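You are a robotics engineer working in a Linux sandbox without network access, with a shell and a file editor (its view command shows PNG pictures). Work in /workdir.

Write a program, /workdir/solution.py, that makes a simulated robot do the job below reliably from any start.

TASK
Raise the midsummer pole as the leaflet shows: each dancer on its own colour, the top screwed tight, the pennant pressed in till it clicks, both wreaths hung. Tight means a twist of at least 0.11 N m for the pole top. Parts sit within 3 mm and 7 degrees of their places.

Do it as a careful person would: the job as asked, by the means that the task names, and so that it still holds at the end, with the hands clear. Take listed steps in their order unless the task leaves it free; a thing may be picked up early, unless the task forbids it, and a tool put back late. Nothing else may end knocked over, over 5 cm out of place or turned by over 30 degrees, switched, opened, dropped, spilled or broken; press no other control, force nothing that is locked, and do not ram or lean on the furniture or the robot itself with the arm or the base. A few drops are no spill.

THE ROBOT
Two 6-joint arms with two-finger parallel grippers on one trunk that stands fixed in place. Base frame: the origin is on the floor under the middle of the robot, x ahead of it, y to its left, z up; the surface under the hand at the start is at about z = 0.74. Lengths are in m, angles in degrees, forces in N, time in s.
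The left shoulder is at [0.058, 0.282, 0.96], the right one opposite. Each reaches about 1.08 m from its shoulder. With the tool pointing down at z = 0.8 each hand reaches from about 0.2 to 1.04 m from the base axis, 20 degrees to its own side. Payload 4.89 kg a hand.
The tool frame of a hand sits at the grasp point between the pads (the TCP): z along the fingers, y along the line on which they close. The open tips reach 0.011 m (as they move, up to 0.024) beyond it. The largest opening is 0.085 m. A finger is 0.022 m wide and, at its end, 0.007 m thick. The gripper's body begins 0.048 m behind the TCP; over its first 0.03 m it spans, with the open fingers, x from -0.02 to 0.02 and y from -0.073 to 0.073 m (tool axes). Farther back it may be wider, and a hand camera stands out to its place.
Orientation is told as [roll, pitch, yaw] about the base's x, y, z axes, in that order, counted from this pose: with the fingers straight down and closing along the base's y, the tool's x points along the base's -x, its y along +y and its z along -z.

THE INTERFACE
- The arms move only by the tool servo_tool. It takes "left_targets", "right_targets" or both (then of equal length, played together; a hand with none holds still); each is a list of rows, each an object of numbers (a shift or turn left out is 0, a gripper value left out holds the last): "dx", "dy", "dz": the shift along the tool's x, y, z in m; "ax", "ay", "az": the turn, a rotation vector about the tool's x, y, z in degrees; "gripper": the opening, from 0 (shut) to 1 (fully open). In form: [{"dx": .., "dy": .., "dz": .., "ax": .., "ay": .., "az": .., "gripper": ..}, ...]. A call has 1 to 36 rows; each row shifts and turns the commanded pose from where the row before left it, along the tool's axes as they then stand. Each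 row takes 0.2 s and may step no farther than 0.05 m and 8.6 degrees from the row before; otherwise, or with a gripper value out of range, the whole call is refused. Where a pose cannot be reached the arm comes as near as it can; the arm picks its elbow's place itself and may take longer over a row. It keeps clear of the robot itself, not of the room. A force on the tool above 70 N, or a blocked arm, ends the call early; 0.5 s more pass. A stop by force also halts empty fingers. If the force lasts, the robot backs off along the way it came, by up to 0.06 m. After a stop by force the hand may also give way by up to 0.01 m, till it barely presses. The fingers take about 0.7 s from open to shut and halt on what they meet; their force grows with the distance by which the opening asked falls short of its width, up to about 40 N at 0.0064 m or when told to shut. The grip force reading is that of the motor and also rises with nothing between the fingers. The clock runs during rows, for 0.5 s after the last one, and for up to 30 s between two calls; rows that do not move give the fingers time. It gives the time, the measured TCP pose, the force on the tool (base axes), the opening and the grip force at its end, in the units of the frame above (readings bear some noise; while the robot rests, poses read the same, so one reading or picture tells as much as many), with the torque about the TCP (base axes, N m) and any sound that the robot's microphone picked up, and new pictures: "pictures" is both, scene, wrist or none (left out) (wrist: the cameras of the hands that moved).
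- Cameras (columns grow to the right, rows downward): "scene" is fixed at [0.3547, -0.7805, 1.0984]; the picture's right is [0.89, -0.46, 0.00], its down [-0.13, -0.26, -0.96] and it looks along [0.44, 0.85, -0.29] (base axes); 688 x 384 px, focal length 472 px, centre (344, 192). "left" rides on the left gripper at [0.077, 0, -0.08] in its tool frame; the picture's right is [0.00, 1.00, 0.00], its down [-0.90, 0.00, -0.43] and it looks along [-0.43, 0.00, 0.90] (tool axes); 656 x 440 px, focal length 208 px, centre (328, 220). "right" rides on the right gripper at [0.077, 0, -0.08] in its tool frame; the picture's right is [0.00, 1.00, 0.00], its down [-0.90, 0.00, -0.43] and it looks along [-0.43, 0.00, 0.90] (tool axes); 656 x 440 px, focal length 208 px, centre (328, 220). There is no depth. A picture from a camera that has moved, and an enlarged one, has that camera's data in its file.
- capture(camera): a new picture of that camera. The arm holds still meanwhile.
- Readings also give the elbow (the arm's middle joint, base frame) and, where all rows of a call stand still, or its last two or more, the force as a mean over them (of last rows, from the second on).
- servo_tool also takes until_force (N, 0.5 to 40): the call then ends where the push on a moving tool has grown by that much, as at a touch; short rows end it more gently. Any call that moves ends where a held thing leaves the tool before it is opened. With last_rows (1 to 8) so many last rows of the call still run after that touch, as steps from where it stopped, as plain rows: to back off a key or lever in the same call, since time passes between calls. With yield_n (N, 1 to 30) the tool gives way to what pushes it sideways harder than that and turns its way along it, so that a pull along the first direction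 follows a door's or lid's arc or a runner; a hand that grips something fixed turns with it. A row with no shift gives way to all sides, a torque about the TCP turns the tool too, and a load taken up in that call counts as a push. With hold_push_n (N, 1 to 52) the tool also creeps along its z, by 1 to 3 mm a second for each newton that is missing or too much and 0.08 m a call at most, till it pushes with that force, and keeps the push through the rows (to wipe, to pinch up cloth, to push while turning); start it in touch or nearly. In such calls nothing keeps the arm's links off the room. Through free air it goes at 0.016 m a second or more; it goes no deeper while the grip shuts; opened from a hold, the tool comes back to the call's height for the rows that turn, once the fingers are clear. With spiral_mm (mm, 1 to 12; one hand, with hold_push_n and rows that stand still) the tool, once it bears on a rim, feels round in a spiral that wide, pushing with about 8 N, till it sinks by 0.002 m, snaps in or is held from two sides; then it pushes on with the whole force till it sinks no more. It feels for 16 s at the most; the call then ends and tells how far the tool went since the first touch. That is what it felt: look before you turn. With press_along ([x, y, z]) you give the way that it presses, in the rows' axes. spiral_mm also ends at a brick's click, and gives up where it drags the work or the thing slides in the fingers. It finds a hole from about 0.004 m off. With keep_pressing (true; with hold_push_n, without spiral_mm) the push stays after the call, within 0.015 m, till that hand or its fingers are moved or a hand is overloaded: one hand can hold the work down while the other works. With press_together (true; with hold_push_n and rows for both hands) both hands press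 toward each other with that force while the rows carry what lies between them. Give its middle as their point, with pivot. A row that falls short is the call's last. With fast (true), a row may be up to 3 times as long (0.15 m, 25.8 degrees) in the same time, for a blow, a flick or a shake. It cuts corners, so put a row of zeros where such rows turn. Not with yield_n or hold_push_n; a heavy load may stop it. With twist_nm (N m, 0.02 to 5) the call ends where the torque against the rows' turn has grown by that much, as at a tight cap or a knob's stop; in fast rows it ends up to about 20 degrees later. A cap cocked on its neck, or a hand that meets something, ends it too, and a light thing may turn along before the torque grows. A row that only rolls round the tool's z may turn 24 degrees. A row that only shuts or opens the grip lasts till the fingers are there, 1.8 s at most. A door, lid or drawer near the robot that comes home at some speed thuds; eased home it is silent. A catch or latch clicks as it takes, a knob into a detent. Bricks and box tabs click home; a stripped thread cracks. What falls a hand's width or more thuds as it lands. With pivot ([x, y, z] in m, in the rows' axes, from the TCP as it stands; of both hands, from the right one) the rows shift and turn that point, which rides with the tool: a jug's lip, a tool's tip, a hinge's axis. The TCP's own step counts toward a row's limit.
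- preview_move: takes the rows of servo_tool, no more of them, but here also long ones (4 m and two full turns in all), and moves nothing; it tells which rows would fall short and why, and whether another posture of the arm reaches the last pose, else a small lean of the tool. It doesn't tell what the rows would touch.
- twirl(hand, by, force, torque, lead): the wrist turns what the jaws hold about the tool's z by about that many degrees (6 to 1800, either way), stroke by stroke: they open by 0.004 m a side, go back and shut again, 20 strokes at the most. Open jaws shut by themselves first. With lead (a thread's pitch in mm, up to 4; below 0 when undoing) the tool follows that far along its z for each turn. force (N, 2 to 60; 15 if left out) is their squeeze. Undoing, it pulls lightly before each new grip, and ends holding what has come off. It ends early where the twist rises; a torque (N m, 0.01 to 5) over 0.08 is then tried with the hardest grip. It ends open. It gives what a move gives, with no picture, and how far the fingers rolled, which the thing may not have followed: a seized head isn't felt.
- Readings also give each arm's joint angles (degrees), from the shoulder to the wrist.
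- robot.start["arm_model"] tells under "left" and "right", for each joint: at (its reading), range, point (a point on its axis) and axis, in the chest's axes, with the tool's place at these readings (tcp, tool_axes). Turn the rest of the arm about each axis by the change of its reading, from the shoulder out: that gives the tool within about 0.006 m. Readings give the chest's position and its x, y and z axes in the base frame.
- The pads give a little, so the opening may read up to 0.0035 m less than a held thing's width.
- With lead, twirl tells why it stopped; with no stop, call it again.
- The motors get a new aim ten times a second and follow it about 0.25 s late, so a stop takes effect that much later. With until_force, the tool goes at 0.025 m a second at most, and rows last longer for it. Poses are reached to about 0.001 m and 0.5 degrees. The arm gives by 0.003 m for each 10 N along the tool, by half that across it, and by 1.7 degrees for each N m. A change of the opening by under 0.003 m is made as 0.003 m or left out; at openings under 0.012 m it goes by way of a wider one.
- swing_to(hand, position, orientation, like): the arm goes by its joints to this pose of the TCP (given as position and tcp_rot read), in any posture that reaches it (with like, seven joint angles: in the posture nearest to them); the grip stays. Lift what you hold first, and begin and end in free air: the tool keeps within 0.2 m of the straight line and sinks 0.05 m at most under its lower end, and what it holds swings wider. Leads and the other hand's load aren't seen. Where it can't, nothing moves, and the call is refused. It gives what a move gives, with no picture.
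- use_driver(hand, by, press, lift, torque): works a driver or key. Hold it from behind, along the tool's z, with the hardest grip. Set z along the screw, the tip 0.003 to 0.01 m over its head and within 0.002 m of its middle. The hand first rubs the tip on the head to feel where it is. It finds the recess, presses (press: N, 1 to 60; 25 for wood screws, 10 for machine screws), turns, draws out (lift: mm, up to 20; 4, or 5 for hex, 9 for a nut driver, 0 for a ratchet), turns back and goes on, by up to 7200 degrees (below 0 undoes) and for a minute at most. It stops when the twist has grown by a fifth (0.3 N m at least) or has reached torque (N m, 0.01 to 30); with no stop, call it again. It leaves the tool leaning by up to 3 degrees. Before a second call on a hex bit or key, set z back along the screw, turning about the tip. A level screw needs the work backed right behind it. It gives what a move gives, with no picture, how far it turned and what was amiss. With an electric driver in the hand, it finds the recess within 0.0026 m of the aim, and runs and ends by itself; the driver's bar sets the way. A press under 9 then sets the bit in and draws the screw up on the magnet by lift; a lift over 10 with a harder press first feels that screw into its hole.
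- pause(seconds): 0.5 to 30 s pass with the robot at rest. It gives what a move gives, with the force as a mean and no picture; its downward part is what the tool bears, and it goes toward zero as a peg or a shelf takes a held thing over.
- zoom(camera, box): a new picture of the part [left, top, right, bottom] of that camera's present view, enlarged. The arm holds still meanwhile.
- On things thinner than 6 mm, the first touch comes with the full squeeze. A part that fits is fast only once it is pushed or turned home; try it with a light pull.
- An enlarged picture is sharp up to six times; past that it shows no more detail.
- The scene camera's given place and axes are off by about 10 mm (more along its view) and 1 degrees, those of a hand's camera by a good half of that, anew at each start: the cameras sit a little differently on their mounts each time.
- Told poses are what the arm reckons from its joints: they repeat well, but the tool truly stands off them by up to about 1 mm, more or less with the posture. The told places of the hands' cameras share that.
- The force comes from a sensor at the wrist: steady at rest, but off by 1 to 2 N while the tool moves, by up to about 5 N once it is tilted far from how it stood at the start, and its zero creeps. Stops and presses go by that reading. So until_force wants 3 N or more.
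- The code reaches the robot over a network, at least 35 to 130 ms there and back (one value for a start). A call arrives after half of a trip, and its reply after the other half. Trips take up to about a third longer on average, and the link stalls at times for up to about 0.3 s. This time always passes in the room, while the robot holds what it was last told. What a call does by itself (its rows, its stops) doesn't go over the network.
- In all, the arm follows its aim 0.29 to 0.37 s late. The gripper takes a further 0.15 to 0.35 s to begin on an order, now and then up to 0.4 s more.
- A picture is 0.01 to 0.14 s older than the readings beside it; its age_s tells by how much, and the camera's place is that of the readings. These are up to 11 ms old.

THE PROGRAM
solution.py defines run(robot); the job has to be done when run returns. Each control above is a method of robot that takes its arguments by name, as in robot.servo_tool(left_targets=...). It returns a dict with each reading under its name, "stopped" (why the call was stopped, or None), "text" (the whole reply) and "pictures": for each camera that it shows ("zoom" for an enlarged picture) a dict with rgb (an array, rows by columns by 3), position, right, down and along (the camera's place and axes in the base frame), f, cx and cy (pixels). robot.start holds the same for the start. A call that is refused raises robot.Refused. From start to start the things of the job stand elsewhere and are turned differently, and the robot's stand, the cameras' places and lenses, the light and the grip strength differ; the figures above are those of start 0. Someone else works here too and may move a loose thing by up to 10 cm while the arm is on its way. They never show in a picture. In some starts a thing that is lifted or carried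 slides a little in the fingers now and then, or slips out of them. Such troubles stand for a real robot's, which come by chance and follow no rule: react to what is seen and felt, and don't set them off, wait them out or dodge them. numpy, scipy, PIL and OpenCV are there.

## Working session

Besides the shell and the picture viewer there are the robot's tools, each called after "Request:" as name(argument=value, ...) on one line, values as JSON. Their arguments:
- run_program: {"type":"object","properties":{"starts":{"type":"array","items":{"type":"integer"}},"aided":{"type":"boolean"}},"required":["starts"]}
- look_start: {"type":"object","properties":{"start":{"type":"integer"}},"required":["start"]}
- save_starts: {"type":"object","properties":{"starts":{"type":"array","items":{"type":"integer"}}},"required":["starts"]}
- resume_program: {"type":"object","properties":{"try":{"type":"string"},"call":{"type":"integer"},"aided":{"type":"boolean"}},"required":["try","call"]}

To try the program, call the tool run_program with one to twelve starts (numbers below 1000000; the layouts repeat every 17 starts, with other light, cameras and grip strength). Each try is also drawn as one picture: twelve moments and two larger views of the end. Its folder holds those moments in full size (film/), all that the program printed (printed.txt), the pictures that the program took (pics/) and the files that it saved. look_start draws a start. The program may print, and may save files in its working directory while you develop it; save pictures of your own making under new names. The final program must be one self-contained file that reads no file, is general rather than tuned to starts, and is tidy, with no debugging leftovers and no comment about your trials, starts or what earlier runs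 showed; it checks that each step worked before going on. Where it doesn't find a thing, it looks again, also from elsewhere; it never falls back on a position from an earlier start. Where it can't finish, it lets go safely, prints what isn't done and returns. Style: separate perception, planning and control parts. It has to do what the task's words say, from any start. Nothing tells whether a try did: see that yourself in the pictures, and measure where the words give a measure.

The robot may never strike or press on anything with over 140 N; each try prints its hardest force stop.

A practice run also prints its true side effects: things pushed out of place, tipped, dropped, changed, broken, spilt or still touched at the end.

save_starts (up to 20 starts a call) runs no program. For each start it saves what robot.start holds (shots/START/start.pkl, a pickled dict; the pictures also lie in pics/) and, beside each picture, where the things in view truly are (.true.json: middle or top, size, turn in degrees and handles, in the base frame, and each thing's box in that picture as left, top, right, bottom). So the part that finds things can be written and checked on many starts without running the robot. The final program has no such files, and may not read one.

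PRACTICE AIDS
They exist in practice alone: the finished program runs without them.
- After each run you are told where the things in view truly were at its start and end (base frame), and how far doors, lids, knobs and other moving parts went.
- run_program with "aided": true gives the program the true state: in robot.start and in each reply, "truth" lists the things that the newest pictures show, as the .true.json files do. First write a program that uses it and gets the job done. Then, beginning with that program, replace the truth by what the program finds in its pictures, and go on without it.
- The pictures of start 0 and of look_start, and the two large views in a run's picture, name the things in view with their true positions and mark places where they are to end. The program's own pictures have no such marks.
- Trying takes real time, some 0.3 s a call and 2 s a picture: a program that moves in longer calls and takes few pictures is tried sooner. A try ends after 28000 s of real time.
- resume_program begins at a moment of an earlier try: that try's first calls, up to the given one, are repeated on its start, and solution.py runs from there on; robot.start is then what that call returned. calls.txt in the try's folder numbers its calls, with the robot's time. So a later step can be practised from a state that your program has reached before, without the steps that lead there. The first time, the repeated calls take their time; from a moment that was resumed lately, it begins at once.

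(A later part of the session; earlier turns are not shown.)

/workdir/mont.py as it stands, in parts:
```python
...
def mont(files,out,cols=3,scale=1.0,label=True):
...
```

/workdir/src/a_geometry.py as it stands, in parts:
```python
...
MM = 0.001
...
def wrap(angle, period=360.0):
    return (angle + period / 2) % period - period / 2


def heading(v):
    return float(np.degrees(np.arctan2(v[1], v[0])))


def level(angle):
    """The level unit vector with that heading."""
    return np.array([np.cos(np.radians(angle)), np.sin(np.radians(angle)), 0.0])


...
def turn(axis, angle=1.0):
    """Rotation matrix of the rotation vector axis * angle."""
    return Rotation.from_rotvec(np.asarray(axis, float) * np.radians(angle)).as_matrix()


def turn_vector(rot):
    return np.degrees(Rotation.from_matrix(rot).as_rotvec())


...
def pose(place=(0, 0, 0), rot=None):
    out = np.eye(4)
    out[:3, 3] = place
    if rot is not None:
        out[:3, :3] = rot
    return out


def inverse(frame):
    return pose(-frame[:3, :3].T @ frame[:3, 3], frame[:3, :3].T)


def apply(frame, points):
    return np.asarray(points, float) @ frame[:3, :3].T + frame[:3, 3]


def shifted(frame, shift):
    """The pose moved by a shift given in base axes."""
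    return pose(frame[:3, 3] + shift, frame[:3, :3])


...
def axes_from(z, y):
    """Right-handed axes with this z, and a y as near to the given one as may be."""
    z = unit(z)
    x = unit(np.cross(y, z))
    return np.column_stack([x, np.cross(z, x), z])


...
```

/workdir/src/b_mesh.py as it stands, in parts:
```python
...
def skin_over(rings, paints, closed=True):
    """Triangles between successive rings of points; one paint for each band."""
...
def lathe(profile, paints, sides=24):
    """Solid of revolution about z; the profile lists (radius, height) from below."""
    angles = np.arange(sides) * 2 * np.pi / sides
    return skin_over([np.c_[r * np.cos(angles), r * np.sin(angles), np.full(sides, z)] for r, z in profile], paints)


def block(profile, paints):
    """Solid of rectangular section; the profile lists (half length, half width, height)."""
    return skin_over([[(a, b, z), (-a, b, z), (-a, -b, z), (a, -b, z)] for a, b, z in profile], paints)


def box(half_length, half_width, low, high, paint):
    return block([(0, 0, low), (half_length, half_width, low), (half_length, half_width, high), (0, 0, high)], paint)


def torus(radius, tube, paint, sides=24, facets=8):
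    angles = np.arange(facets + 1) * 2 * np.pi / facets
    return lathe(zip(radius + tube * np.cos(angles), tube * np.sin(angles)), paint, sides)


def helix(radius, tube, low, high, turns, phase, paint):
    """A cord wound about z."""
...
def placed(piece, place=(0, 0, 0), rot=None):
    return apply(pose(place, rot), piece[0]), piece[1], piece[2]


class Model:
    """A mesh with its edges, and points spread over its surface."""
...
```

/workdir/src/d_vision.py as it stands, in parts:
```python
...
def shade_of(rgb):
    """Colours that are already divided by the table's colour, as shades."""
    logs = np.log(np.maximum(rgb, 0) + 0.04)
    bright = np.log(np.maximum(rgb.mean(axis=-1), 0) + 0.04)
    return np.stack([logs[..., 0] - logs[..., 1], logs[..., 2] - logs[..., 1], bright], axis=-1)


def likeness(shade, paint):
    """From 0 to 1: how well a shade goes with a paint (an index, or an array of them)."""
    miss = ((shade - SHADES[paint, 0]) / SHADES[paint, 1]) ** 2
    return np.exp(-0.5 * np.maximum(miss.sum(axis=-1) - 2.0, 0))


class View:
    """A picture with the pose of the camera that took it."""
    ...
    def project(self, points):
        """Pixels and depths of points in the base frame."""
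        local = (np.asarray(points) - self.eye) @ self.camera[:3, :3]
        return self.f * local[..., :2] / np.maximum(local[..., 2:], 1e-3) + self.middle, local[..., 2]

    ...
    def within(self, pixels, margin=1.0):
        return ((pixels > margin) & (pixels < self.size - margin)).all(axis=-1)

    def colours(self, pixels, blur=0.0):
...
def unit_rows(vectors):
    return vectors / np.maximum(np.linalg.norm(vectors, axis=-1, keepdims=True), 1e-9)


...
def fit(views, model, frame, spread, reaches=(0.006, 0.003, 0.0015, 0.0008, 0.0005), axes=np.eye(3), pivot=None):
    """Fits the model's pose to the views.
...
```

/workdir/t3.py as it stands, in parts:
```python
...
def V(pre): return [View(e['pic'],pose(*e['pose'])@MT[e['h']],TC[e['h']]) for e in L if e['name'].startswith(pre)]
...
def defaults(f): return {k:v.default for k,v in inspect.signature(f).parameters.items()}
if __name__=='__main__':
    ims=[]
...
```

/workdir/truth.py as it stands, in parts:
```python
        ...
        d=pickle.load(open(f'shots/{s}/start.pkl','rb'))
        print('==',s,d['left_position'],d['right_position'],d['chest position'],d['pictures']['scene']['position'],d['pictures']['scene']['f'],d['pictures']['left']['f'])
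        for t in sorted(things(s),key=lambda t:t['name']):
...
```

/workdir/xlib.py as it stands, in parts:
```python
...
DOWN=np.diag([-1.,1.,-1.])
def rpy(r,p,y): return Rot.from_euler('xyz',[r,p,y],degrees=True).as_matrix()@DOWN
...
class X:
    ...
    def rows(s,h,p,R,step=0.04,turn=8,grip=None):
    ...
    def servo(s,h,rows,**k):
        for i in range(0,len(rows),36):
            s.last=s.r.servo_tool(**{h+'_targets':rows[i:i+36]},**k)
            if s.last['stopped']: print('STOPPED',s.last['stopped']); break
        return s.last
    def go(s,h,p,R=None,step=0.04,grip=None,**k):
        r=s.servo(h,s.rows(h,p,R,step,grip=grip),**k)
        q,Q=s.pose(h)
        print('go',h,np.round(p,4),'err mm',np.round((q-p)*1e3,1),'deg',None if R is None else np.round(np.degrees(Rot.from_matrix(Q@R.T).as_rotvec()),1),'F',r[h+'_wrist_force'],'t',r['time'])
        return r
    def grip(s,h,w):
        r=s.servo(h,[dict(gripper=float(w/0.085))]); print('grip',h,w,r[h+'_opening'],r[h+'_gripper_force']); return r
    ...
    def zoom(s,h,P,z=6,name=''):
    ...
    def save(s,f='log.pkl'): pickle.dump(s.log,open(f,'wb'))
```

View /workdir/tmp/m.png

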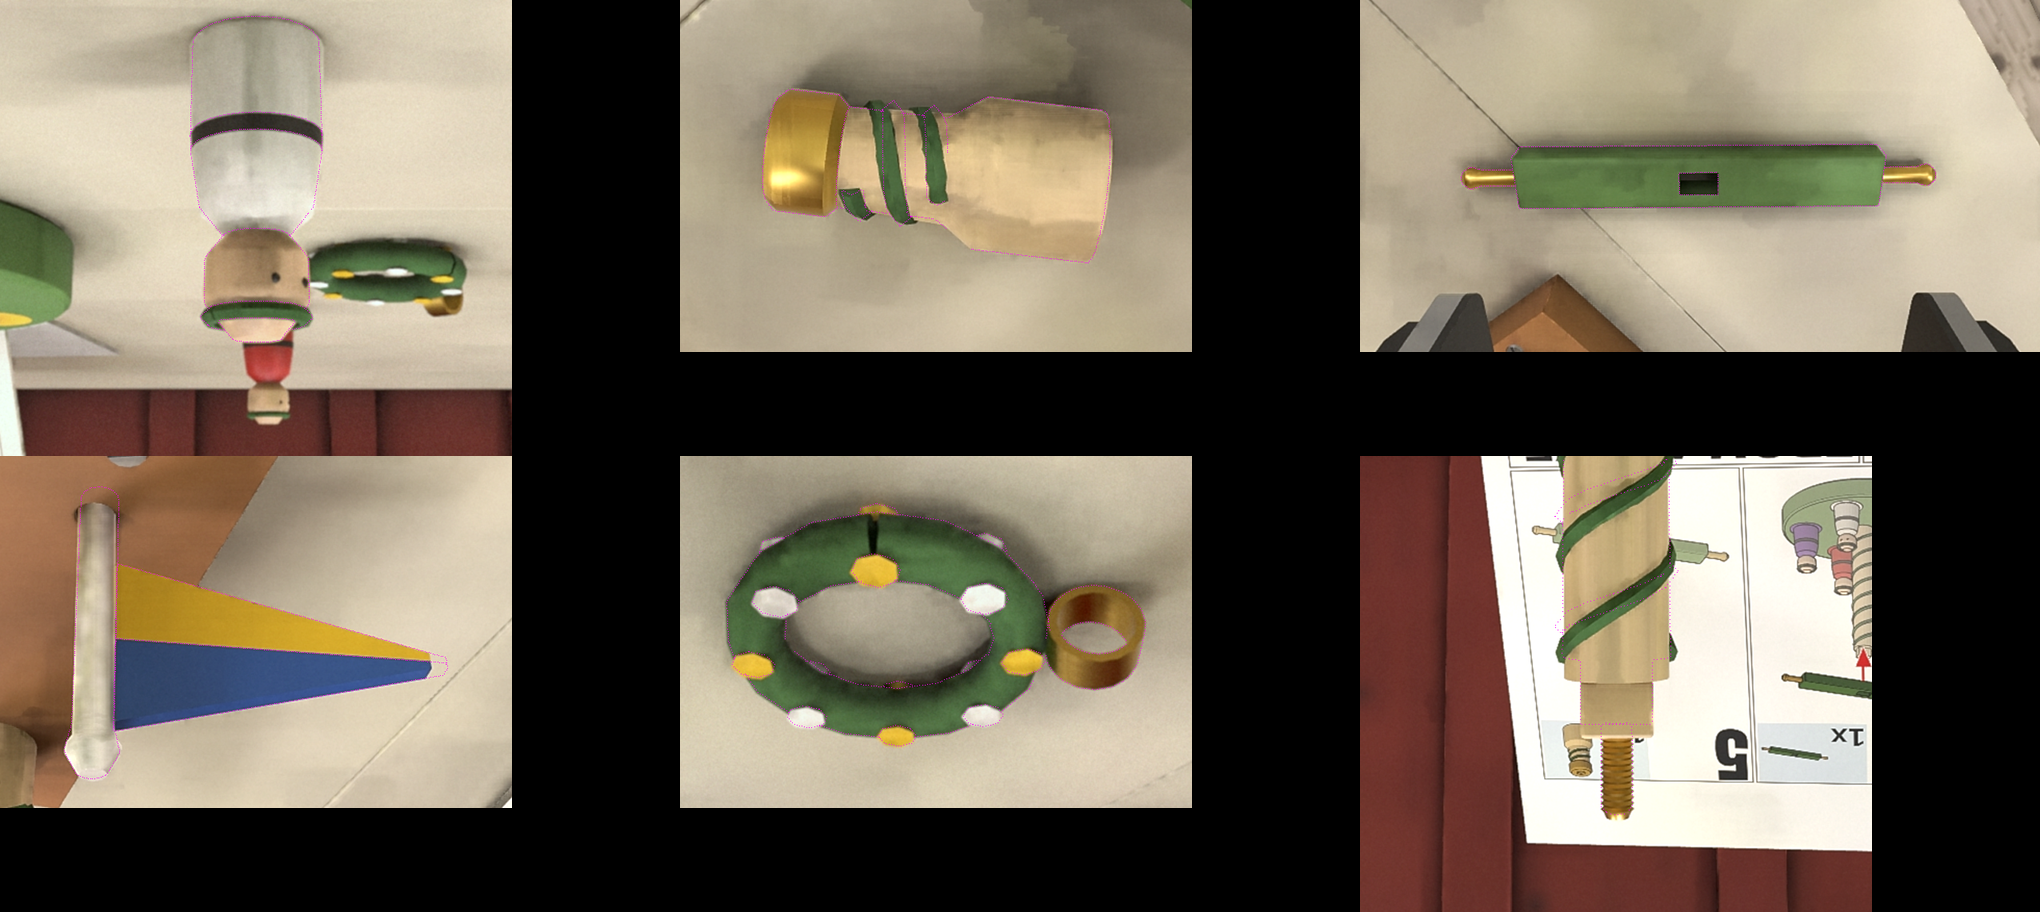

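```bash
cd /workdir; cat > t4.py <<'E'
from t3 import *
def grid(img,x0,y0,k,step=10):
    img=np.clip(img*np.array([190,178,155]),0,255).astype(np.uint8).copy()
    H,W=img.shape[:2]
    for x in np.arange(np.ceil(x0/step)*step,x0+W/k,step):
        c=int((x-x0)*k); img[::3,c]=(0,255,255); cv2.putText(img,'%d'%x,(c+1,10),0,.33,(255,0,255))
    for y in np.arange(np.ceil(y0/step)*step,y0+H/k,step):
        c=int((y-y0)*k); img[c,::3]=(0,255,255); cv2.putText(img,'%d'%y,(1,c-1),0,.33,(255,0,255))
    return img
def planeview(v,T,x0,x1,y0,y1,k,step=10):
    xs,ys=np.meshgrid(np.arange(x0,x1,1/k),np.arange(y0,y1,1/k))
    px,_=v.project(apply(T,np.stack([xs,ys,0*xs],-1)*MM)); return grid(v.colours(px),x0,y0,k,step)
def unwrap(vs,T,r,z0,z1,k):
    zs,th=np.meshgrid(np.arange(z0,z1,1/k),np.radians(np.arange(0,360,2.)))
    P=apply(T,np.stack([r*np.cos(th),r*np.sin(th),zs],-1)*MM); N=np.stack([np.cos(th),np.sin(th),0*th],-1)@T[:3,:3].T
    best=np.zeros(th.shape); out=np.zeros(th.shape+(3,))
    for v in vs:
        px,_=v.project(P); s=(unit_rows(v.eye-P)*N).sum(-1)*v.within(px); m=s>best; out[m]=v.colours(px)[m]; best=np.maximum(best,s)
    g=(likeness(shade_of(out),PAINT['leaf'])>.3)&(best>.6)
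    return zs[g],np.degrees(th[g]),grid(out,z0,0,k,10)
if __name__=='__main__':
    Tp=pose([.81007,-.28968,.747],turn(Z,-90))
    z,t,im1=unwrap(V('pole'),Tp,10.6,10,170,5)
    def helixfit(z,t):
        b=max(((abs(np.exp(1j*np.radians(t-360*z/p)).mean()),p) for p in np.r_[np.arange(-30,-4,.02),np.arange(4,30,.02)]))
        print('pitch',b,'phase at z=0',np.degrees(np.angle(np.exp(1j*np.radians(t-360*z/b[1])).mean())),'z range',np.percentile(z,[.3,99.7]))
    helixfit(z,t)
    Tt=pose([.82384,-.06173,.75439],axes_from([-.74,-.67,-.07],Z))
    z,t,im2=unwrap(V('top'),Tt,9.8,15,50,20); helixfit(z,t)
    vs=V('pole')
    im3=planeview(vs[1],pose(Tp[:3,3],np.c_[Z,Y,-X]),150,200,-15,15,14,5)
    im4=planeview(vs[2],pose(Tp[:3,3],np.c_[Z,Y,-X]),0,50,-15,15,14,5)
    mont([im1,im2,im3,im4],'tmp/m2.png',2)
    ims=[]
    for e in L:
        if e['name'] in('hand0','handw0.024','handw0.085','hand2'):
            st=e['state']; T=pose(st['right_position'],rpy(*st['right_tcp_rot'])) if 0 else pose(st['right_position'],Rotation.from_euler('xyz',st['right_tcp_rot'],degrees=True).as_matrix()@DOWN)
            v=V(e['name'])[0]; v.rgb=v.rgb**.6
            if e['name']=='hand0': ims.append(planeview(v,T@pose(rot=np.c_[X,Z,-Y]),-130,130,-170,30,3.2))
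            else: ims.append(planeview(v,T@pose(rot=np.c_[Y,Z,X]),-90,90,-100,30,4.6))
    mont(ims,'tmp/m.png',2)
E
python3 t4.py
```

```text
pitch (np.float64(0.7573478733629418), np.float64(17.899999999999704)) phase at z=0 59.26146973207014 z range [ 31.2 160. ]
pitch (np.float64(0.5840901549195904), np.float64(-30.0)) phase at z=0 140.86279388287596 z range [25.3 41.8]
```

View /workdir/tmp/m2.png

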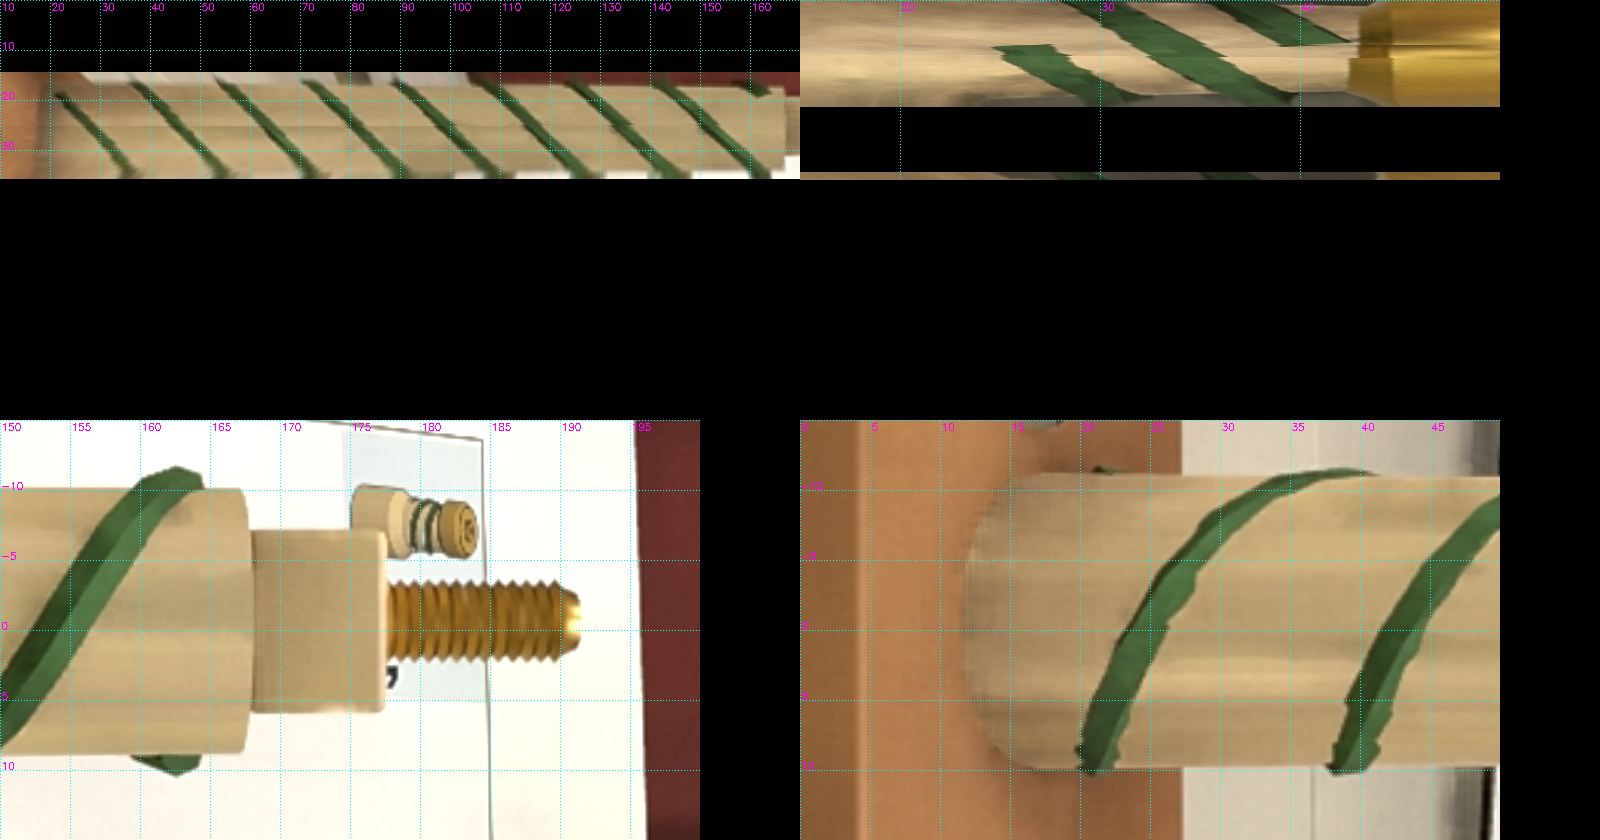

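View /workdir/tmp/m.png

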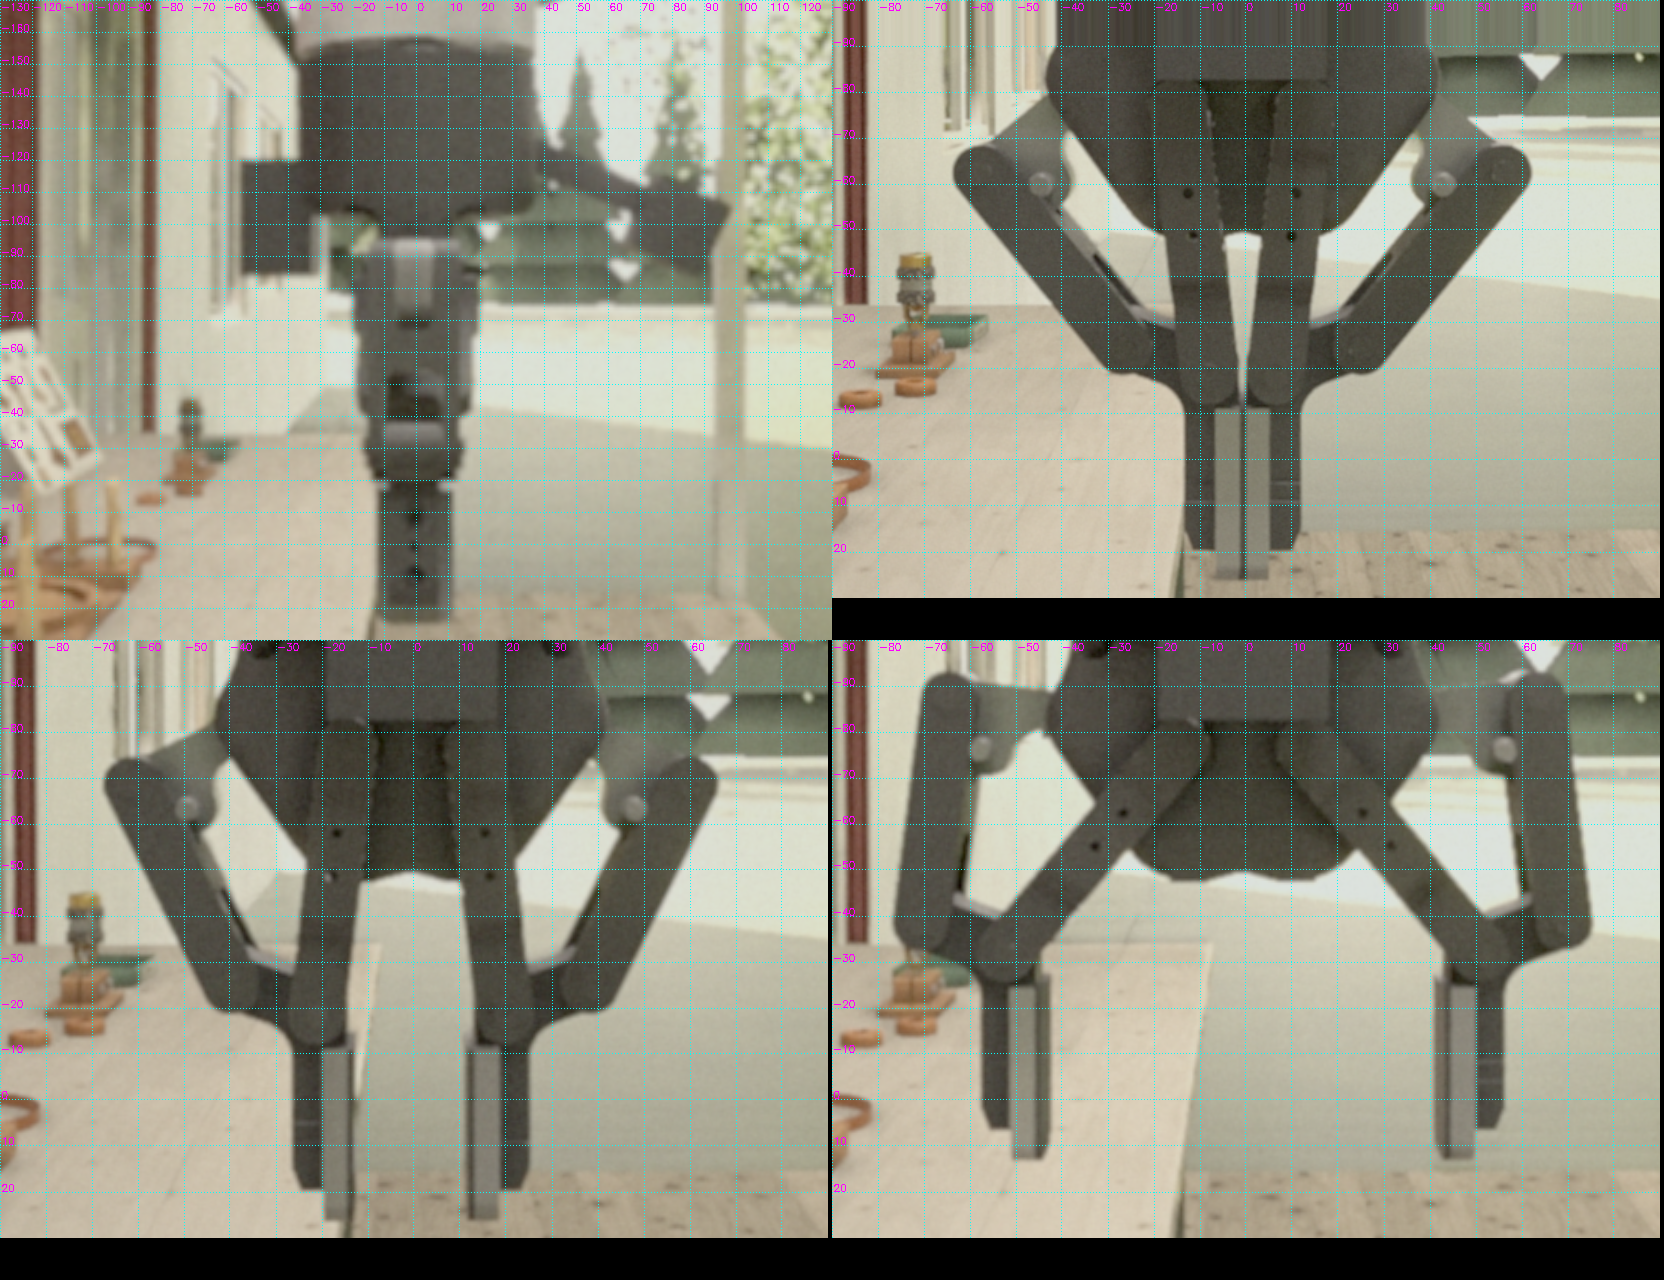

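```bash
cd /workdir
cat >> xlib.py <<'E'
def tip(w): return (np.sqrt(57**2-(w*500-5)**2)-32.5)*1e-3
def lev(a): return np.array([np.cos(np.radians(a)),np.sin(np.radians(a)),0])
UP=np.array([0,0,1.])
def fine(x,h,p,R,n=2):
    for i in range(n):
        x.servo(h,x.rows(h,p,R))
    q,Q=x.pose(h); print(' fine',np.round((q-p)*1e3,1),np.round(np.degrees(Rot.from_matrix(Q@R.T).as_rotvec()),1))
def say(x,h,tag=''):
    r=x.last; print(tag,r[h+'_position'],r[h+'_tcp_rot'],'F',r[h+'_wrist_force'],'M',r[h+'_moment'],'w',r[h+'_opening'],r[h+'_gripper_force'],'|',r['stopped'],'|',[l for l in r['text'].split('\n') if not l.startswith(('left_','right_','time','chest','left joints','right joints'))])
E
cat > x1.py <<'E'
def run(robot):
    x=X(robot); h='right'
    x.go('left',[0.55,0.40,1.05],rpy(0,0,0))
    F=np.array([0.788,0.0429,0.762]); yaw=177.8
    # pegs purple(18) & white(306): middle at -18
    a=yaw-18; m=F+0.053*np.cos(np.radians(36))*lev(a); R=rpy(0,0,a-180)
    x.go(h,[0.66,-0.1,1.0],R)
    x.go(h,m+UP*0.1,R); fine(x,h,m+UP*(tip(.07)+.002),R)
    x.grip(h,0.0); say(x,h,'pegs')
    x.go(h,x.pose(h)[0]+[0,0,0.01],R,step=.003); x.last=robot.pause(seconds=.6); say(x,h,'lift')
    x.zoom('scene',F,5,'lift')
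    x.go(h,m+UP*(tip(.07)+.002),R,step=.003); say(x,h,'down')
    F2=np.array([0.74,0.07,0.762]); yaw2=yaw-40; a=yaw2-18; m=F2+0.053*np.cos(np.radians(36))*lev(a); R=rpy(0,0,a-180)
    x.go(h,m+UP*(tip(.07)+.002),R,step=.005); say(x,h,'drag')
    x.grip(h,0.085); x.go(h,m+UP*0.1,R)
    x.zoom(h,F2,2,'foot')
    x.save()
E
cat xlib.py x1.py > solution.py
```

```text
(no output)
```

Request:
run_program(starts=[0])

```text
start 0: the program ran to its end; ended at 20 s after 14 calls; force stops 0; side effects: none; picture: runs/005_start0/film.png
truly, at the start (base frame, m): maypole foot middle [0.788, 0.043, 0.756], turned 178.0 degrees; peg dancer middle [0.921, 0.183, 0.766], turned -146.0 degrees; peg dancer middle [0.676, -0.112, 0.766], turned -149.0 degrees; peg dancer middle [0.662, -0.025, 0.766], turned -141.0 degrees; peg dancer middle [0.651, 0.175, 0.766], turned -129.0 degrees; peg dancer middle [0.813, 0.467, 0.766], turned 96.0 degrees; garlanded pole middle [0.81, -0.29, 0.842], turned -90.0 degrees; crossbar middle [0.714, -0.315, 0.746], turned 142.0 degrees; flower wreath middle [0.731, 0.396, 0.747], turned 165.0 degrees; flower wreath middle [0.826, 0.226, 0.747], turned 134.0 degrees; pole top middle [0.804, -0.08, 0.752], turned -138.0 degrees; pennant middle [0.835, -0.206, 0.777], turned 10.0 degrees; address label middle [0.785, 0.62, 0.815], turned -90.0 degrees; leaflet middle [1.02, -0.125, 0.873], turned -82.0 degrees; label feeder middle [0.811, 0.62, 0.777], turned -90.0 degrees
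truly, at the end (base frame, m): maypole foot middle [0.739, 0.07, 0.756], turned 137.0 degrees; peg dancer middle [0.921, 0.183, 0.766], turned -146.0 degrees; peg dancer middle [0.676, -0.112, 0.766], turned -149.0 degrees; peg dancer middle [0.662, -0.025, 0.766], turned -141.0 degrees; peg dancer middle [0.651, 0.175, 0.766], turned -129.0 degrees; peg dancer middle [0.813, 0.467, 0.766], turned 96.0 degrees; garlanded pole middle [0.81, -0.29, 0.842], turned -90.0 degrees; crossbar middle [0.714, -0.315, 0.746], turned 142.0 degrees; flower wreath middle [0.731, 0.396, 0.747], turned 165.0 degrees; flower wreath middle [0.826, 0.226, 0.747], turned 134.0 degrees; pole top middle [0.804, -0.08, 0.752], turned -138.0 degrees; pennant middle [0.835, -0.206, 0.777], turned 10.0 degrees; leaflet middle [1.02, -0.125, 0.873], turned -82.0 degrees; address label middle [0.785, 0.62, 0.815], turned -90.0 degrees; label feeder middle [0.811, 0.62, 0.777], turned -90.0 degrees
go left [0.55 0.4  1.05] err mm [-0.3 -0.7 -0.5] deg [-0.2 -0.1 -0. ] F [-0.1, 0.4, 0.4] t 1.8
go right [ 0.66 -0.1   1.  ] err mm [ 0.5  0.3 -0.5] deg [-0.2 -0.  -0.1] F [-0.5, 0.0, -0.1] t 3.7
go right [0.7478 0.0577 0.862 ] err mm [-0.8  0.5  0.3] deg [-0.2  0.1 -0.1] F [-0.4, 0.0, 0.4] t 5.7
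 fine [0.4 0.3 0.5] [-0.1  0.   0.4]
grip right 0.0 0.0701 39.5
pegs [0.748, 0.0581, 0.7801] [-0.1, 0.0, -19.8] F [-0.9, -0.2, 2.7] M [-0.34, 0.11, 0.03] w 0.0701 39.5 | None | []
go right [0.748  0.0581 0.7901] err mm [-0.2 -0.2  0. ] deg [-0.1  0.3 -0.1] F [-0.5, -0.1, -2.7] t 11.7
lift [0.7478, 0.0579, 0.7901] [-0.2, 0.2, -20.3] F [-0.5, -0.2, -2.4] M [0.03, -0.05, -0.02] w 0.0701 40.0 | None | []
go right [0.7478 0.0577 0.78  ] err mm [-0.4  0.4  0.5] deg [ 0.  -0.2 -0.1] F [-0.3, 0.2, -0.5] t 14.4
down [0.7474, 0.0581, 0.7805] [0.1, -0.2, -20.3] F [-0.3, 0.2, -0.5] M [-0.08, -0.02, 0.0] w 0.0701 39.6 | None | []
go right [0.7187 0.1072 0.78  ] err mm [-0.3 -0.9 -0.1] deg [0.1 0.  0.3] F [0.8, -0.4, 0.0] t 17.6
drag [0.7184, 0.1063, 0.7799] [0.0, 0.1, -59.9] F [0.8, -0.4, 0.0] M [-0.19, 0.14, 0.08] w 0.0701 39.7 | None | []
grip right 0.085 0.0852 0.0
go right [0.7187 0.1072 0.862 ] err mm [ 0.1 -0.1  0.3] deg [0.1 0.  0.3] F [-0.1, 0.2, -0.1] t 20.3
```

```bash
cd /workdir
cat > src/c_parts.py <<'E'

COLOURS = ("purple", "red", "blue", "yellow", "white")      # in their order round the foot
PEG_RING, PEG_ANGLES, FOOT_TOP, PEG_TOP = 0.053, (18, 90, 162, 234, 306), 0.022, 0.032
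TENON, SHOULDER, STUD_TOP = 0.016, 0.167, 0.191             # heights on the pole
BAR_THICK, PIN_START, PIN_END = 0.012, 0.065, 0.0847
TOP_HEIGHT = 0.0546
MAST = 0.064
EYE = 0.0353                                                # from a wreath's middle to its eyelet's


def foot_model():
    pieces = [lathe([(0, 0), (75, 0), (75, 19.8), (72.8, 22), (0, 22)], "green", 48),
              block([(8.1, 5.1, 22.05), (0, 0, 22.05)], "dark")]
    for colour, angle in zip(COLOURS, PEG_ANGLES):
        place = PEG_RING / MM * level(angle)
        pieces.append(placed(lathe([(15.05, 22.1), (0, 22.1)], colour, 32), place))
        pieces.append(placed(lathe([(4.2, 22), (4.2, 31), (3, 32.2), (0, 32.2)], "hidden", 8), place))
    return Model(*pieces)


def dancer_model(colour):
    profile = [(0, 0), (11.9, 0), (11.3, 17), (11.15, 19.85), (9.6, 29.7), (5.6, 34.8), (8.65, 38.8), (8.65, 46.3),
               (4, 52.1), (0, 52.1)]
    return Model(lathe(profile, [colour, colour, "dark", colour, colour] + ["skin"] * 4),
                 placed(torus(8, 1.35, "leaf", 16, 4), (0, 0, 48.55)))


def pole_model():
    return Model(block([(0, 0, 0), (7, 4, 0), (7.8, 4.8, 1), (7.8, 4.8, 16)], "wood"),
                 lathe([(0, 16), (10.5, 16), (9.5, 167), (0, 167)], "wood"),
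                 box(6.5, 4, 167, 177.5, "wood"),
                 lathe([(2.8, 177.5), (2.8, 189.8), (1.8, 191), (0, 191)], "brass", 12),
                 helix(9.7, 1.5, 19.5, 162.7, 8, 90, "leaf"))


def crossbar_model():
    pin = lathe([(2.85, 65), (2.85, 78), (4, 82.4), (2.5, 84.7), (0, 84.7)], "brass", 12)
    wood = block([(0, 0, 0), (6.85, 4.3, 0), (63.9, 9, 0), (64.9, 10, 1), (64.9, 10, 11), (63.9, 9, 12),
                  (6.85, 4.3, 12), (0, 0, 12)], ["dark"] + ["green"] * 5 + ["dark"])
    return Model(wood, placed(pin, (0, 0, 6), turn(Y, 90)), placed(pin, (0, 0, 6), turn(Y, -90)))


def top_model():
    profile = [(0, 0), (3, 0), (13, 0), (13, 19.7), (8.6, 26.1), (8.6, 42.7), (10.4, 44.7), (10.4, 53.1), (8.9, 54.6),
               (3.2, 54.6), (0, 54.6)]
    return Model(lathe(profile, ["dark"] + ["wood"] * 4 + ["brass"] * 4 + ["dark"]),
                 helix(8.8, 1.7, 26.1, 40, 2, 0, "leaf"))


def cloth(corners, paint):
    """A flat piece, 2 mm thick, in the x-z plane."""
    middle = np.mean(corners, axis=0)
    rings = [[(x, y, z) for x, z in ring] for ring, y in
             (([middle] * 4, 1), (corners, 1), (corners, -1), ([middle] * 4, -1))]
    return skin_over(rings, paint)


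def pennant_model():
    return Model(lathe([(0, 0), (3, 0), (3, 56.8), (4, 60.9), (2.4, 64), (0, 64)], "white", 12),
                 cloth([(3, 28.5), (52, 41), (52, 42.3), (3, 42.3)], "yellow"),
                 cloth([(3, 42.3), (52, 42.3), (52, 43.6), (3, 57)], "blue"))


def wreath_model():
    """The ring lies in the x-z plane; the eyelet is up, and its bore runs along x."""
    eyelet = lathe([(6.6, -4), (8.2, -4), (8.2, 4), (6.6, 4), (6.6, -4)], "brass", 20)
    pieces = [placed(torus(23.05, 5, "leaf", 16, 8), rot=turn(X, 90)), placed(eyelet, (0, 0, EYE / MM), turn(Y, 90))]
    for index, side in itertools.product(range(8), (90, -90)):
        flower = lathe([(0, 4.1), (3.7, 5.1), (0, 6.1)], "white" if index % 2 else "yellow", 8)
        pieces.append(placed(flower, turn(Y, 45 * index) @ (23.05 * Z), turn(X, side)))
    return Model(*pieces)


def tip_reach(width):
    """How far the finger tips stand out beyond the TCP at that opening."""
    return np.sqrt(0.057 ** 2 - (width / 2 - 0.005) ** 2) - 0.0325


def fingers_model(width):
    """What the hand puts in its own camera's way (tool frame)."""
    half, tip = width / 2 / MM, tip_reach(width) / MM
    pieces = [box(20, 45, -110, -47, "hidden")]
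    for side in (1, -1):
        pieces.append(placed(box(11, 6.5, tip - 37, tip, "hidden"), (0, side * (half + 6.5), 0)))
        pieces.append(placed(box(16, 17, -90, tip - 35, "hidden"), (0, side * (half + 17), 0)))
    return Model(*pieces)

E
cat > xsee.py <<'E'
class XX(X_):
    NOM=pose([.0765,0,-.08],Rotation.from_matrix(np.array([[0,1,0],[-.9032,0,-.4292],[-.4292,0,.9032]]).T).as_matrix())
    MT={'right':NOM@pose(np.array([.46,-1.35,5.06])*MM,turn([.42,.16,.11])),'left':NOM@pose(np.array([-2.26,6.2,4.94])*MM,turn([-.5,.39,.13]))}
    TC={'right':[160,146,122],'left':[199,171,141]}
    def T(s,h): return pose(*s.pose(h))
    def view(s,h,P,z,name=''):
        v=View(s.zoom(h,P,z,name),s.T(h)@s.MT[h],s.TC[h]); v.screens=[(fingers_model(s.last[h+'_opening']),s.T(h))]; return v
    def see(s,h,M,T,spread,z,name=''):
        r=fit([s.view(h,apply(T,M.centre),z,name)],M,T,spread); print(' see',name,np.round(r.frame[:3,3]*1e3,1),np.round(turn_vector(r.frame[:3,:3]@T[:3,:3].T),1),round(r.support,2),round(r.colour,2)); return r.frame
    def to(s,h,T,**k): return s.servo(h,s.rows(h,T[:3,3],T[:3,:3],k.pop('step',.04),grip=k.pop('grip',None)),**k)
    def fine(s,h,T,n=2):
        for i in range(n): s.to(h,T)
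        print(' fine',np.round((s.T(h)-T)[:3,3]*1e3,1),np.round(turn_vector(s.T(h)[:3,:3]@T[:3,:3].T),1))
E
cat > xb.sh <<'E'
#!/bin/bash
(sed 's/^class X:/class X_:/' xlib.py; cat src/a_geometry.py src/b_mesh.py src/c_parts.py src/d_vision.py xsee.py $1) > solution.py
E
chmod +x xb.sh
cat > x1.py <<'E'
def run(robot):
    x=XX(robot); h='right'
    x.to('left',pose([0.55,0.40,1.05],rpy(0,0,0)))
    F=pose([0.788,0.0429,0.74],turn(Z,177.8)); R=rpy(0,0,0)
    T=pose([0.66,-0.1,1.0],R)
    for i in range(5): x.fine(h,T,1)
    for d in (.0003,.0003,.0003,-.0003,-.0003,0,0):
        p=x.pose(h)[0]; x.servo(h,[dict(dy=d)]); print(d,np.round((x.pose(h)[0]-p)*1e3,1),end=';')
    print()
    # blue dancer
    D=pose([.676,-.112,.74]); x.to(h,pose([.676,-.112,.85],R),grip=.5)
    D=x.see(h,dancer_model('blue'),D,[.003,.003,0,0,0,0],4,'blue')
    G=pose(D[:3,3]+Z*.032,R); x.fine(h,G); x.grip(h,0); say(x,h,'gripped')
    held=inverse(x.T(h))@D
    x.to(h,shifted(G,Z*.06))
    peg=F@pose(PEG_RING*level(162)+Z*.022); peg=pose(peg[:3,3])
    G=peg@inverse(held); x.to(h,shifted(G,Z*.05)); x.fine(h,shifted(G,Z*.014))
    x.see(h,dancer_model('blue'),x.T(h)@held,[.002,.001,.002,3,3,0],4,'held')
    x.to(h,shifted(G,-Z*.003),step=.002,until_force=4); say(x,h,'down %.4f'%G[2,3])
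    for d in (X,-X,Y,-Y):
        p=x.T(h); x.to(h,shifted(p,d*.0007)); say(x,h,' wiggle'); x.to(h,p)
    x.grip(h,.04); x.to(h,shifted(G,Z*.1)); 
    # pole
    P=pose([.81007,-.2902,.747],turn(Z,-90)); G=pose(P[:3,3]+Z*.150,R)
    x.to(h,pose([.74,-.1,1.0],R)); x.to(h,shifted(G,Z*.09))
    x.view(h,P[:3,3]+Z*.17,4,'poletop')
    x.fine(h,G); x.grip(h,0); say(x,h,'gripped'); held=inverse(x.T(h))@P
    x.to(h,shifted(G,Z*.03),step=.005); x.to(h,shifted(G,Z*.085)); x.last=robot.pause(seconds=.5); say(x,h,'lifted')
    x.zoom('scene',apply(x.T(h)@held,[0,0,.02]),6,'tenon'); x.view(h,apply(x.T(h)@held,[0,0,.03]),6,'tenon')
    Pg=F@pose(Z*.006); 
    if abs(wrap(heading((Pg@inverse(held))[:3,1])-90))>90: Pg=Pg@pose(rot=turn(Z,180))
    G=Pg@inverse(held); x.to(h,shifted(G,Z*.085)); x.fine(h,shifted(G,Z*.02))
    x.view(h,Pg[:3,3]+Z*.03,6,'tenon2')
    x.to(h,shifted(G,-Z*.005),step=.002,until_force=4); say(x,h,'down %.4f'%G[2,3])
    x.view(h,Pg[:3,3]+Z*.03,6,'tenon3')
    x.grip(h,.04); x.to(h,shifted(G,Z*.09))
    # crossbar
    B=pose([.7137,-.3151,.74],turn(Z,142.16)); R=rpy(0,0,-37.84); G=pose(B[:3,3]+Z*.0265,R)
    x.to(h,pose([.68,-.15,1.0],R)); x.to(h,shifted(G,Z*.1)); x.fine(h,G); x.grip(h,0); say(x,h,'gripped'); held=inverse(x.T(h))@B
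    x.to(h,pose([.66,-.25,.9],R)); x.to(h,pose([.68,-.1,.99],R))
    Bg=F@pose(Z*.173); G=Bg@inverse(held); x.to(h,shifted(G,Z*.04)); x.fine(h,shifted(G,Z*.028)); x.view(h,Bg[:3,3]+Z*.02,3,'bar')
    x.to(h,shifted(G,-Z*.005),step=.002,until_force=4); say(x,h,'down %.4f'%G[2,3])
    x.grip(h,.04); x.to(h,shifted(G,Z*.07)); x.view(h,Bg[:3,3]+Z*.02,3,'bar2'); x.zoom('scene',Bg[:3,3],6,'bar3')
    x.to(h,pose([.68,-.1,1.03],rpy(0,0,0)))
    x.save()
E
./xb.sh x1.py
```

```text
(no output)
```

Request:
run_program(starts=[0])

```text
start 0: the program ran to its end; ended at 86 s after 70 calls; force stops 0; side effects: none; picture: runs/006_start0/film.png
truly, at the start (base frame, m): maypole foot middle [0.788, 0.043, 0.756], turned 178.0 degrees; peg dancer middle [0.921, 0.183, 0.766], turned -146.0 degrees; peg dancer middle [0.676, -0.112, 0.766], turned -149.0 degrees; peg dancer middle [0.662, -0.025, 0.766], turned -141.0 degrees; peg dancer middle [0.651, 0.175, 0.766], turned -129.0 degrees; peg dancer middle [0.813, 0.467, 0.766], turned 96.0 degrees; garlanded pole middle [0.81, -0.29, 0.842], turned -90.0 degrees; crossbar middle [0.714, -0.315, 0.746], turned 142.0 degrees; flower wreath middle [0.731, 0.396, 0.747], turned 165.0 degrees; flower wreath middle [0.826, 0.226, 0.747], turned 134.0 degrees; pole top middle [0.804, -0.08, 0.752], turned -138.0 degrees; pennant middle [0.835, -0.206, 0.777], turned 10.0 degrees; address label middle [0.785, 0.62, 0.815], turned -90.0 degrees; leaflet middle [1.02, -0.125, 0.873], turned -82.0 degrees; label feeder middle [0.811, 0.62, 0.777], turned -90.0 degrees
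truly, at the end (base frame, m): maypole foot middle [0.788, 0.043, 0.756], turned 178.0 degrees; peg dancer middle [0.921, 0.183, 0.766], turned -146.0 degrees; peg dancer middle [0.837, 0.025, 0.788], turned -150.0 degrees; peg dancer middle [0.662, -0.025, 0.766], turned -141.0 degrees; peg dancer middle [0.651, 0.175, 0.766], turned -129.0 degrees; peg dancer middle [0.813, 0.467, 0.766], turned 96.0 degrees; garlanded pole middle [0.787, 0.171, 0.762], turned 5.0 degrees; crossbar middle [0.823, 0.052, 0.768], turned -151.0 degrees; flower wreath middle [0.731, 0.396, 0.747], turned 165.0 degrees; flower wreath middle [0.826, 0.226, 0.747], turned 134.0 degrees; pole top middle [0.804, -0.08, 0.752], turned -138.0 degrees; pennant middle [0.835, -0.206, 0.777], turned 10.0 degrees; leaflet middle [1.02, -0.125, 0.873], turned -82.0 degrees; address label middle [0.785, 0.62, 0.815], turned -90.0 degrees; label feeder middle [0.811, 0.62, 0.777], turned -90.0 degrees
38.8  24.1 776. ] [ 0.2 -0.9  0. ] 0.43 0.63
STOPPED stopped in row 9 (right hand): the force on the tool changed by as much as was asked; the commanded pose now lies on the row's line, as far along as the tool got
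down 0.7941 [0.8379, 0.0249, 0.7938] [-0.3, -0.2, 0.0] F [0.0, 0.4, 1.0] M [-0.02, -0.05, 0.0] w 0.0228 40.2 | stopped in row 9 (right hand): the force on the tool changed by as much as was asked; the commanded pose now lies on the row's line, as far along as the tool got | ["stopped in row 9 (right hand): the force on the tool changed by as much as was asked; the commanded pose now lies on the row's line, as far along as the tool got"]
 wiggle [0.8379, 0.0249, 0.7938] [-0.3, -0.2, 0.0] F [-0.4, 0.2, 0.4] M [-0.01, -0.06, 0.0] w 0.0228 39.6 | None | []
 wiggle [0.8379, 0.0249, 0.7938] [-0.3, -0.2, 0.0] F [-0.3, 0.3, 0.2] M [-0.04, -0.05, 0.0] w 0.0228 40.2 | None | []
 wiggle [0.8378, 0.026, 0.7938] [-0.3, -0.2, 0.0] F [0.4, -0.9, 0.0] M [0.01, -0.04, 0.01] w 0.0228 39.8 | None | []
 wiggle [0.8377, 0.0243, 0.7939] [-0.6, -0.3, 0.0] F [0.2, 1.0, 0.2] M [0.03, -0.04, 0.0] w 0.0228 40.0 | None | []
grip right 0.04 0.0403 0.1
 fine [-0.2 -0.4 -0.1] [-0.1  0.   0. ]
grip right 0 0.0209 40.0
gripped [0.8099, -0.2906, 0.8969] [-0.1, 0.0, 0.0] F [0.0, 0.0, 0.5] M [0.04, 0.0, 0.01] w 0.0209 40.0 | None | []
lifted [0.8101, -0.2899, 0.9826] [0.1, 0.2, 0.0] F [-0.2, 0.1, -0.9] M [-0.01, -0.03, -0.02] w 0.0209 39.9 | None | []
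 fine [ 0.8  0.3 -0.5] [-0.2  0.1  0.1]
STOPPED stopped in row 5 (right hand): the force on the tool changed by as much as was asked; the commanded pose now lies on the row's line, as far along as the tool got
down 0.8959 [0.7888, 0.0425, 0.9119] [-0.1, 0.1, 87.9] F [-0.4, 0.0, 0.8] M [0.02, -0.03, 0.01] w 0.0204 40.1 | stopped in row 5 (right hand): the force on the tool changed by as much as was asked; the commanded pose now lies on the row's line, as far along as the tool got | ["stopped in row 5 (right hand): the force on the tool changed by as much as was asked; the commanded pose now lies on the row's line, as far along as the tool got"]
grip right 0.04 0.0401 0.1
 fine [ 0.3 -0.4  0. ] [ 0.1 -0.3  0.1]
grip right 0 0.0199 39.3
gripped [0.714, -0.3155, 0.7664] [0.3, -0.2, -37.7] F [-0.6, 0.0, 0.3] M [0.0, -0.08, 0.01] w 0.0199 39.3 | None | []
 fine [ 0.1 -0.3  0.1] [0.  0.  0.1]
down 0.9394 [0.7886, 0.0433, 0.9351] [0.3, -0.2, -2.0] F [-0.4, 0.3, 0.2] M [-0.03, -0.06, 0.01] w 0.0199 39.8 | None | []
grip right 0.04 0.0403 0.1
```

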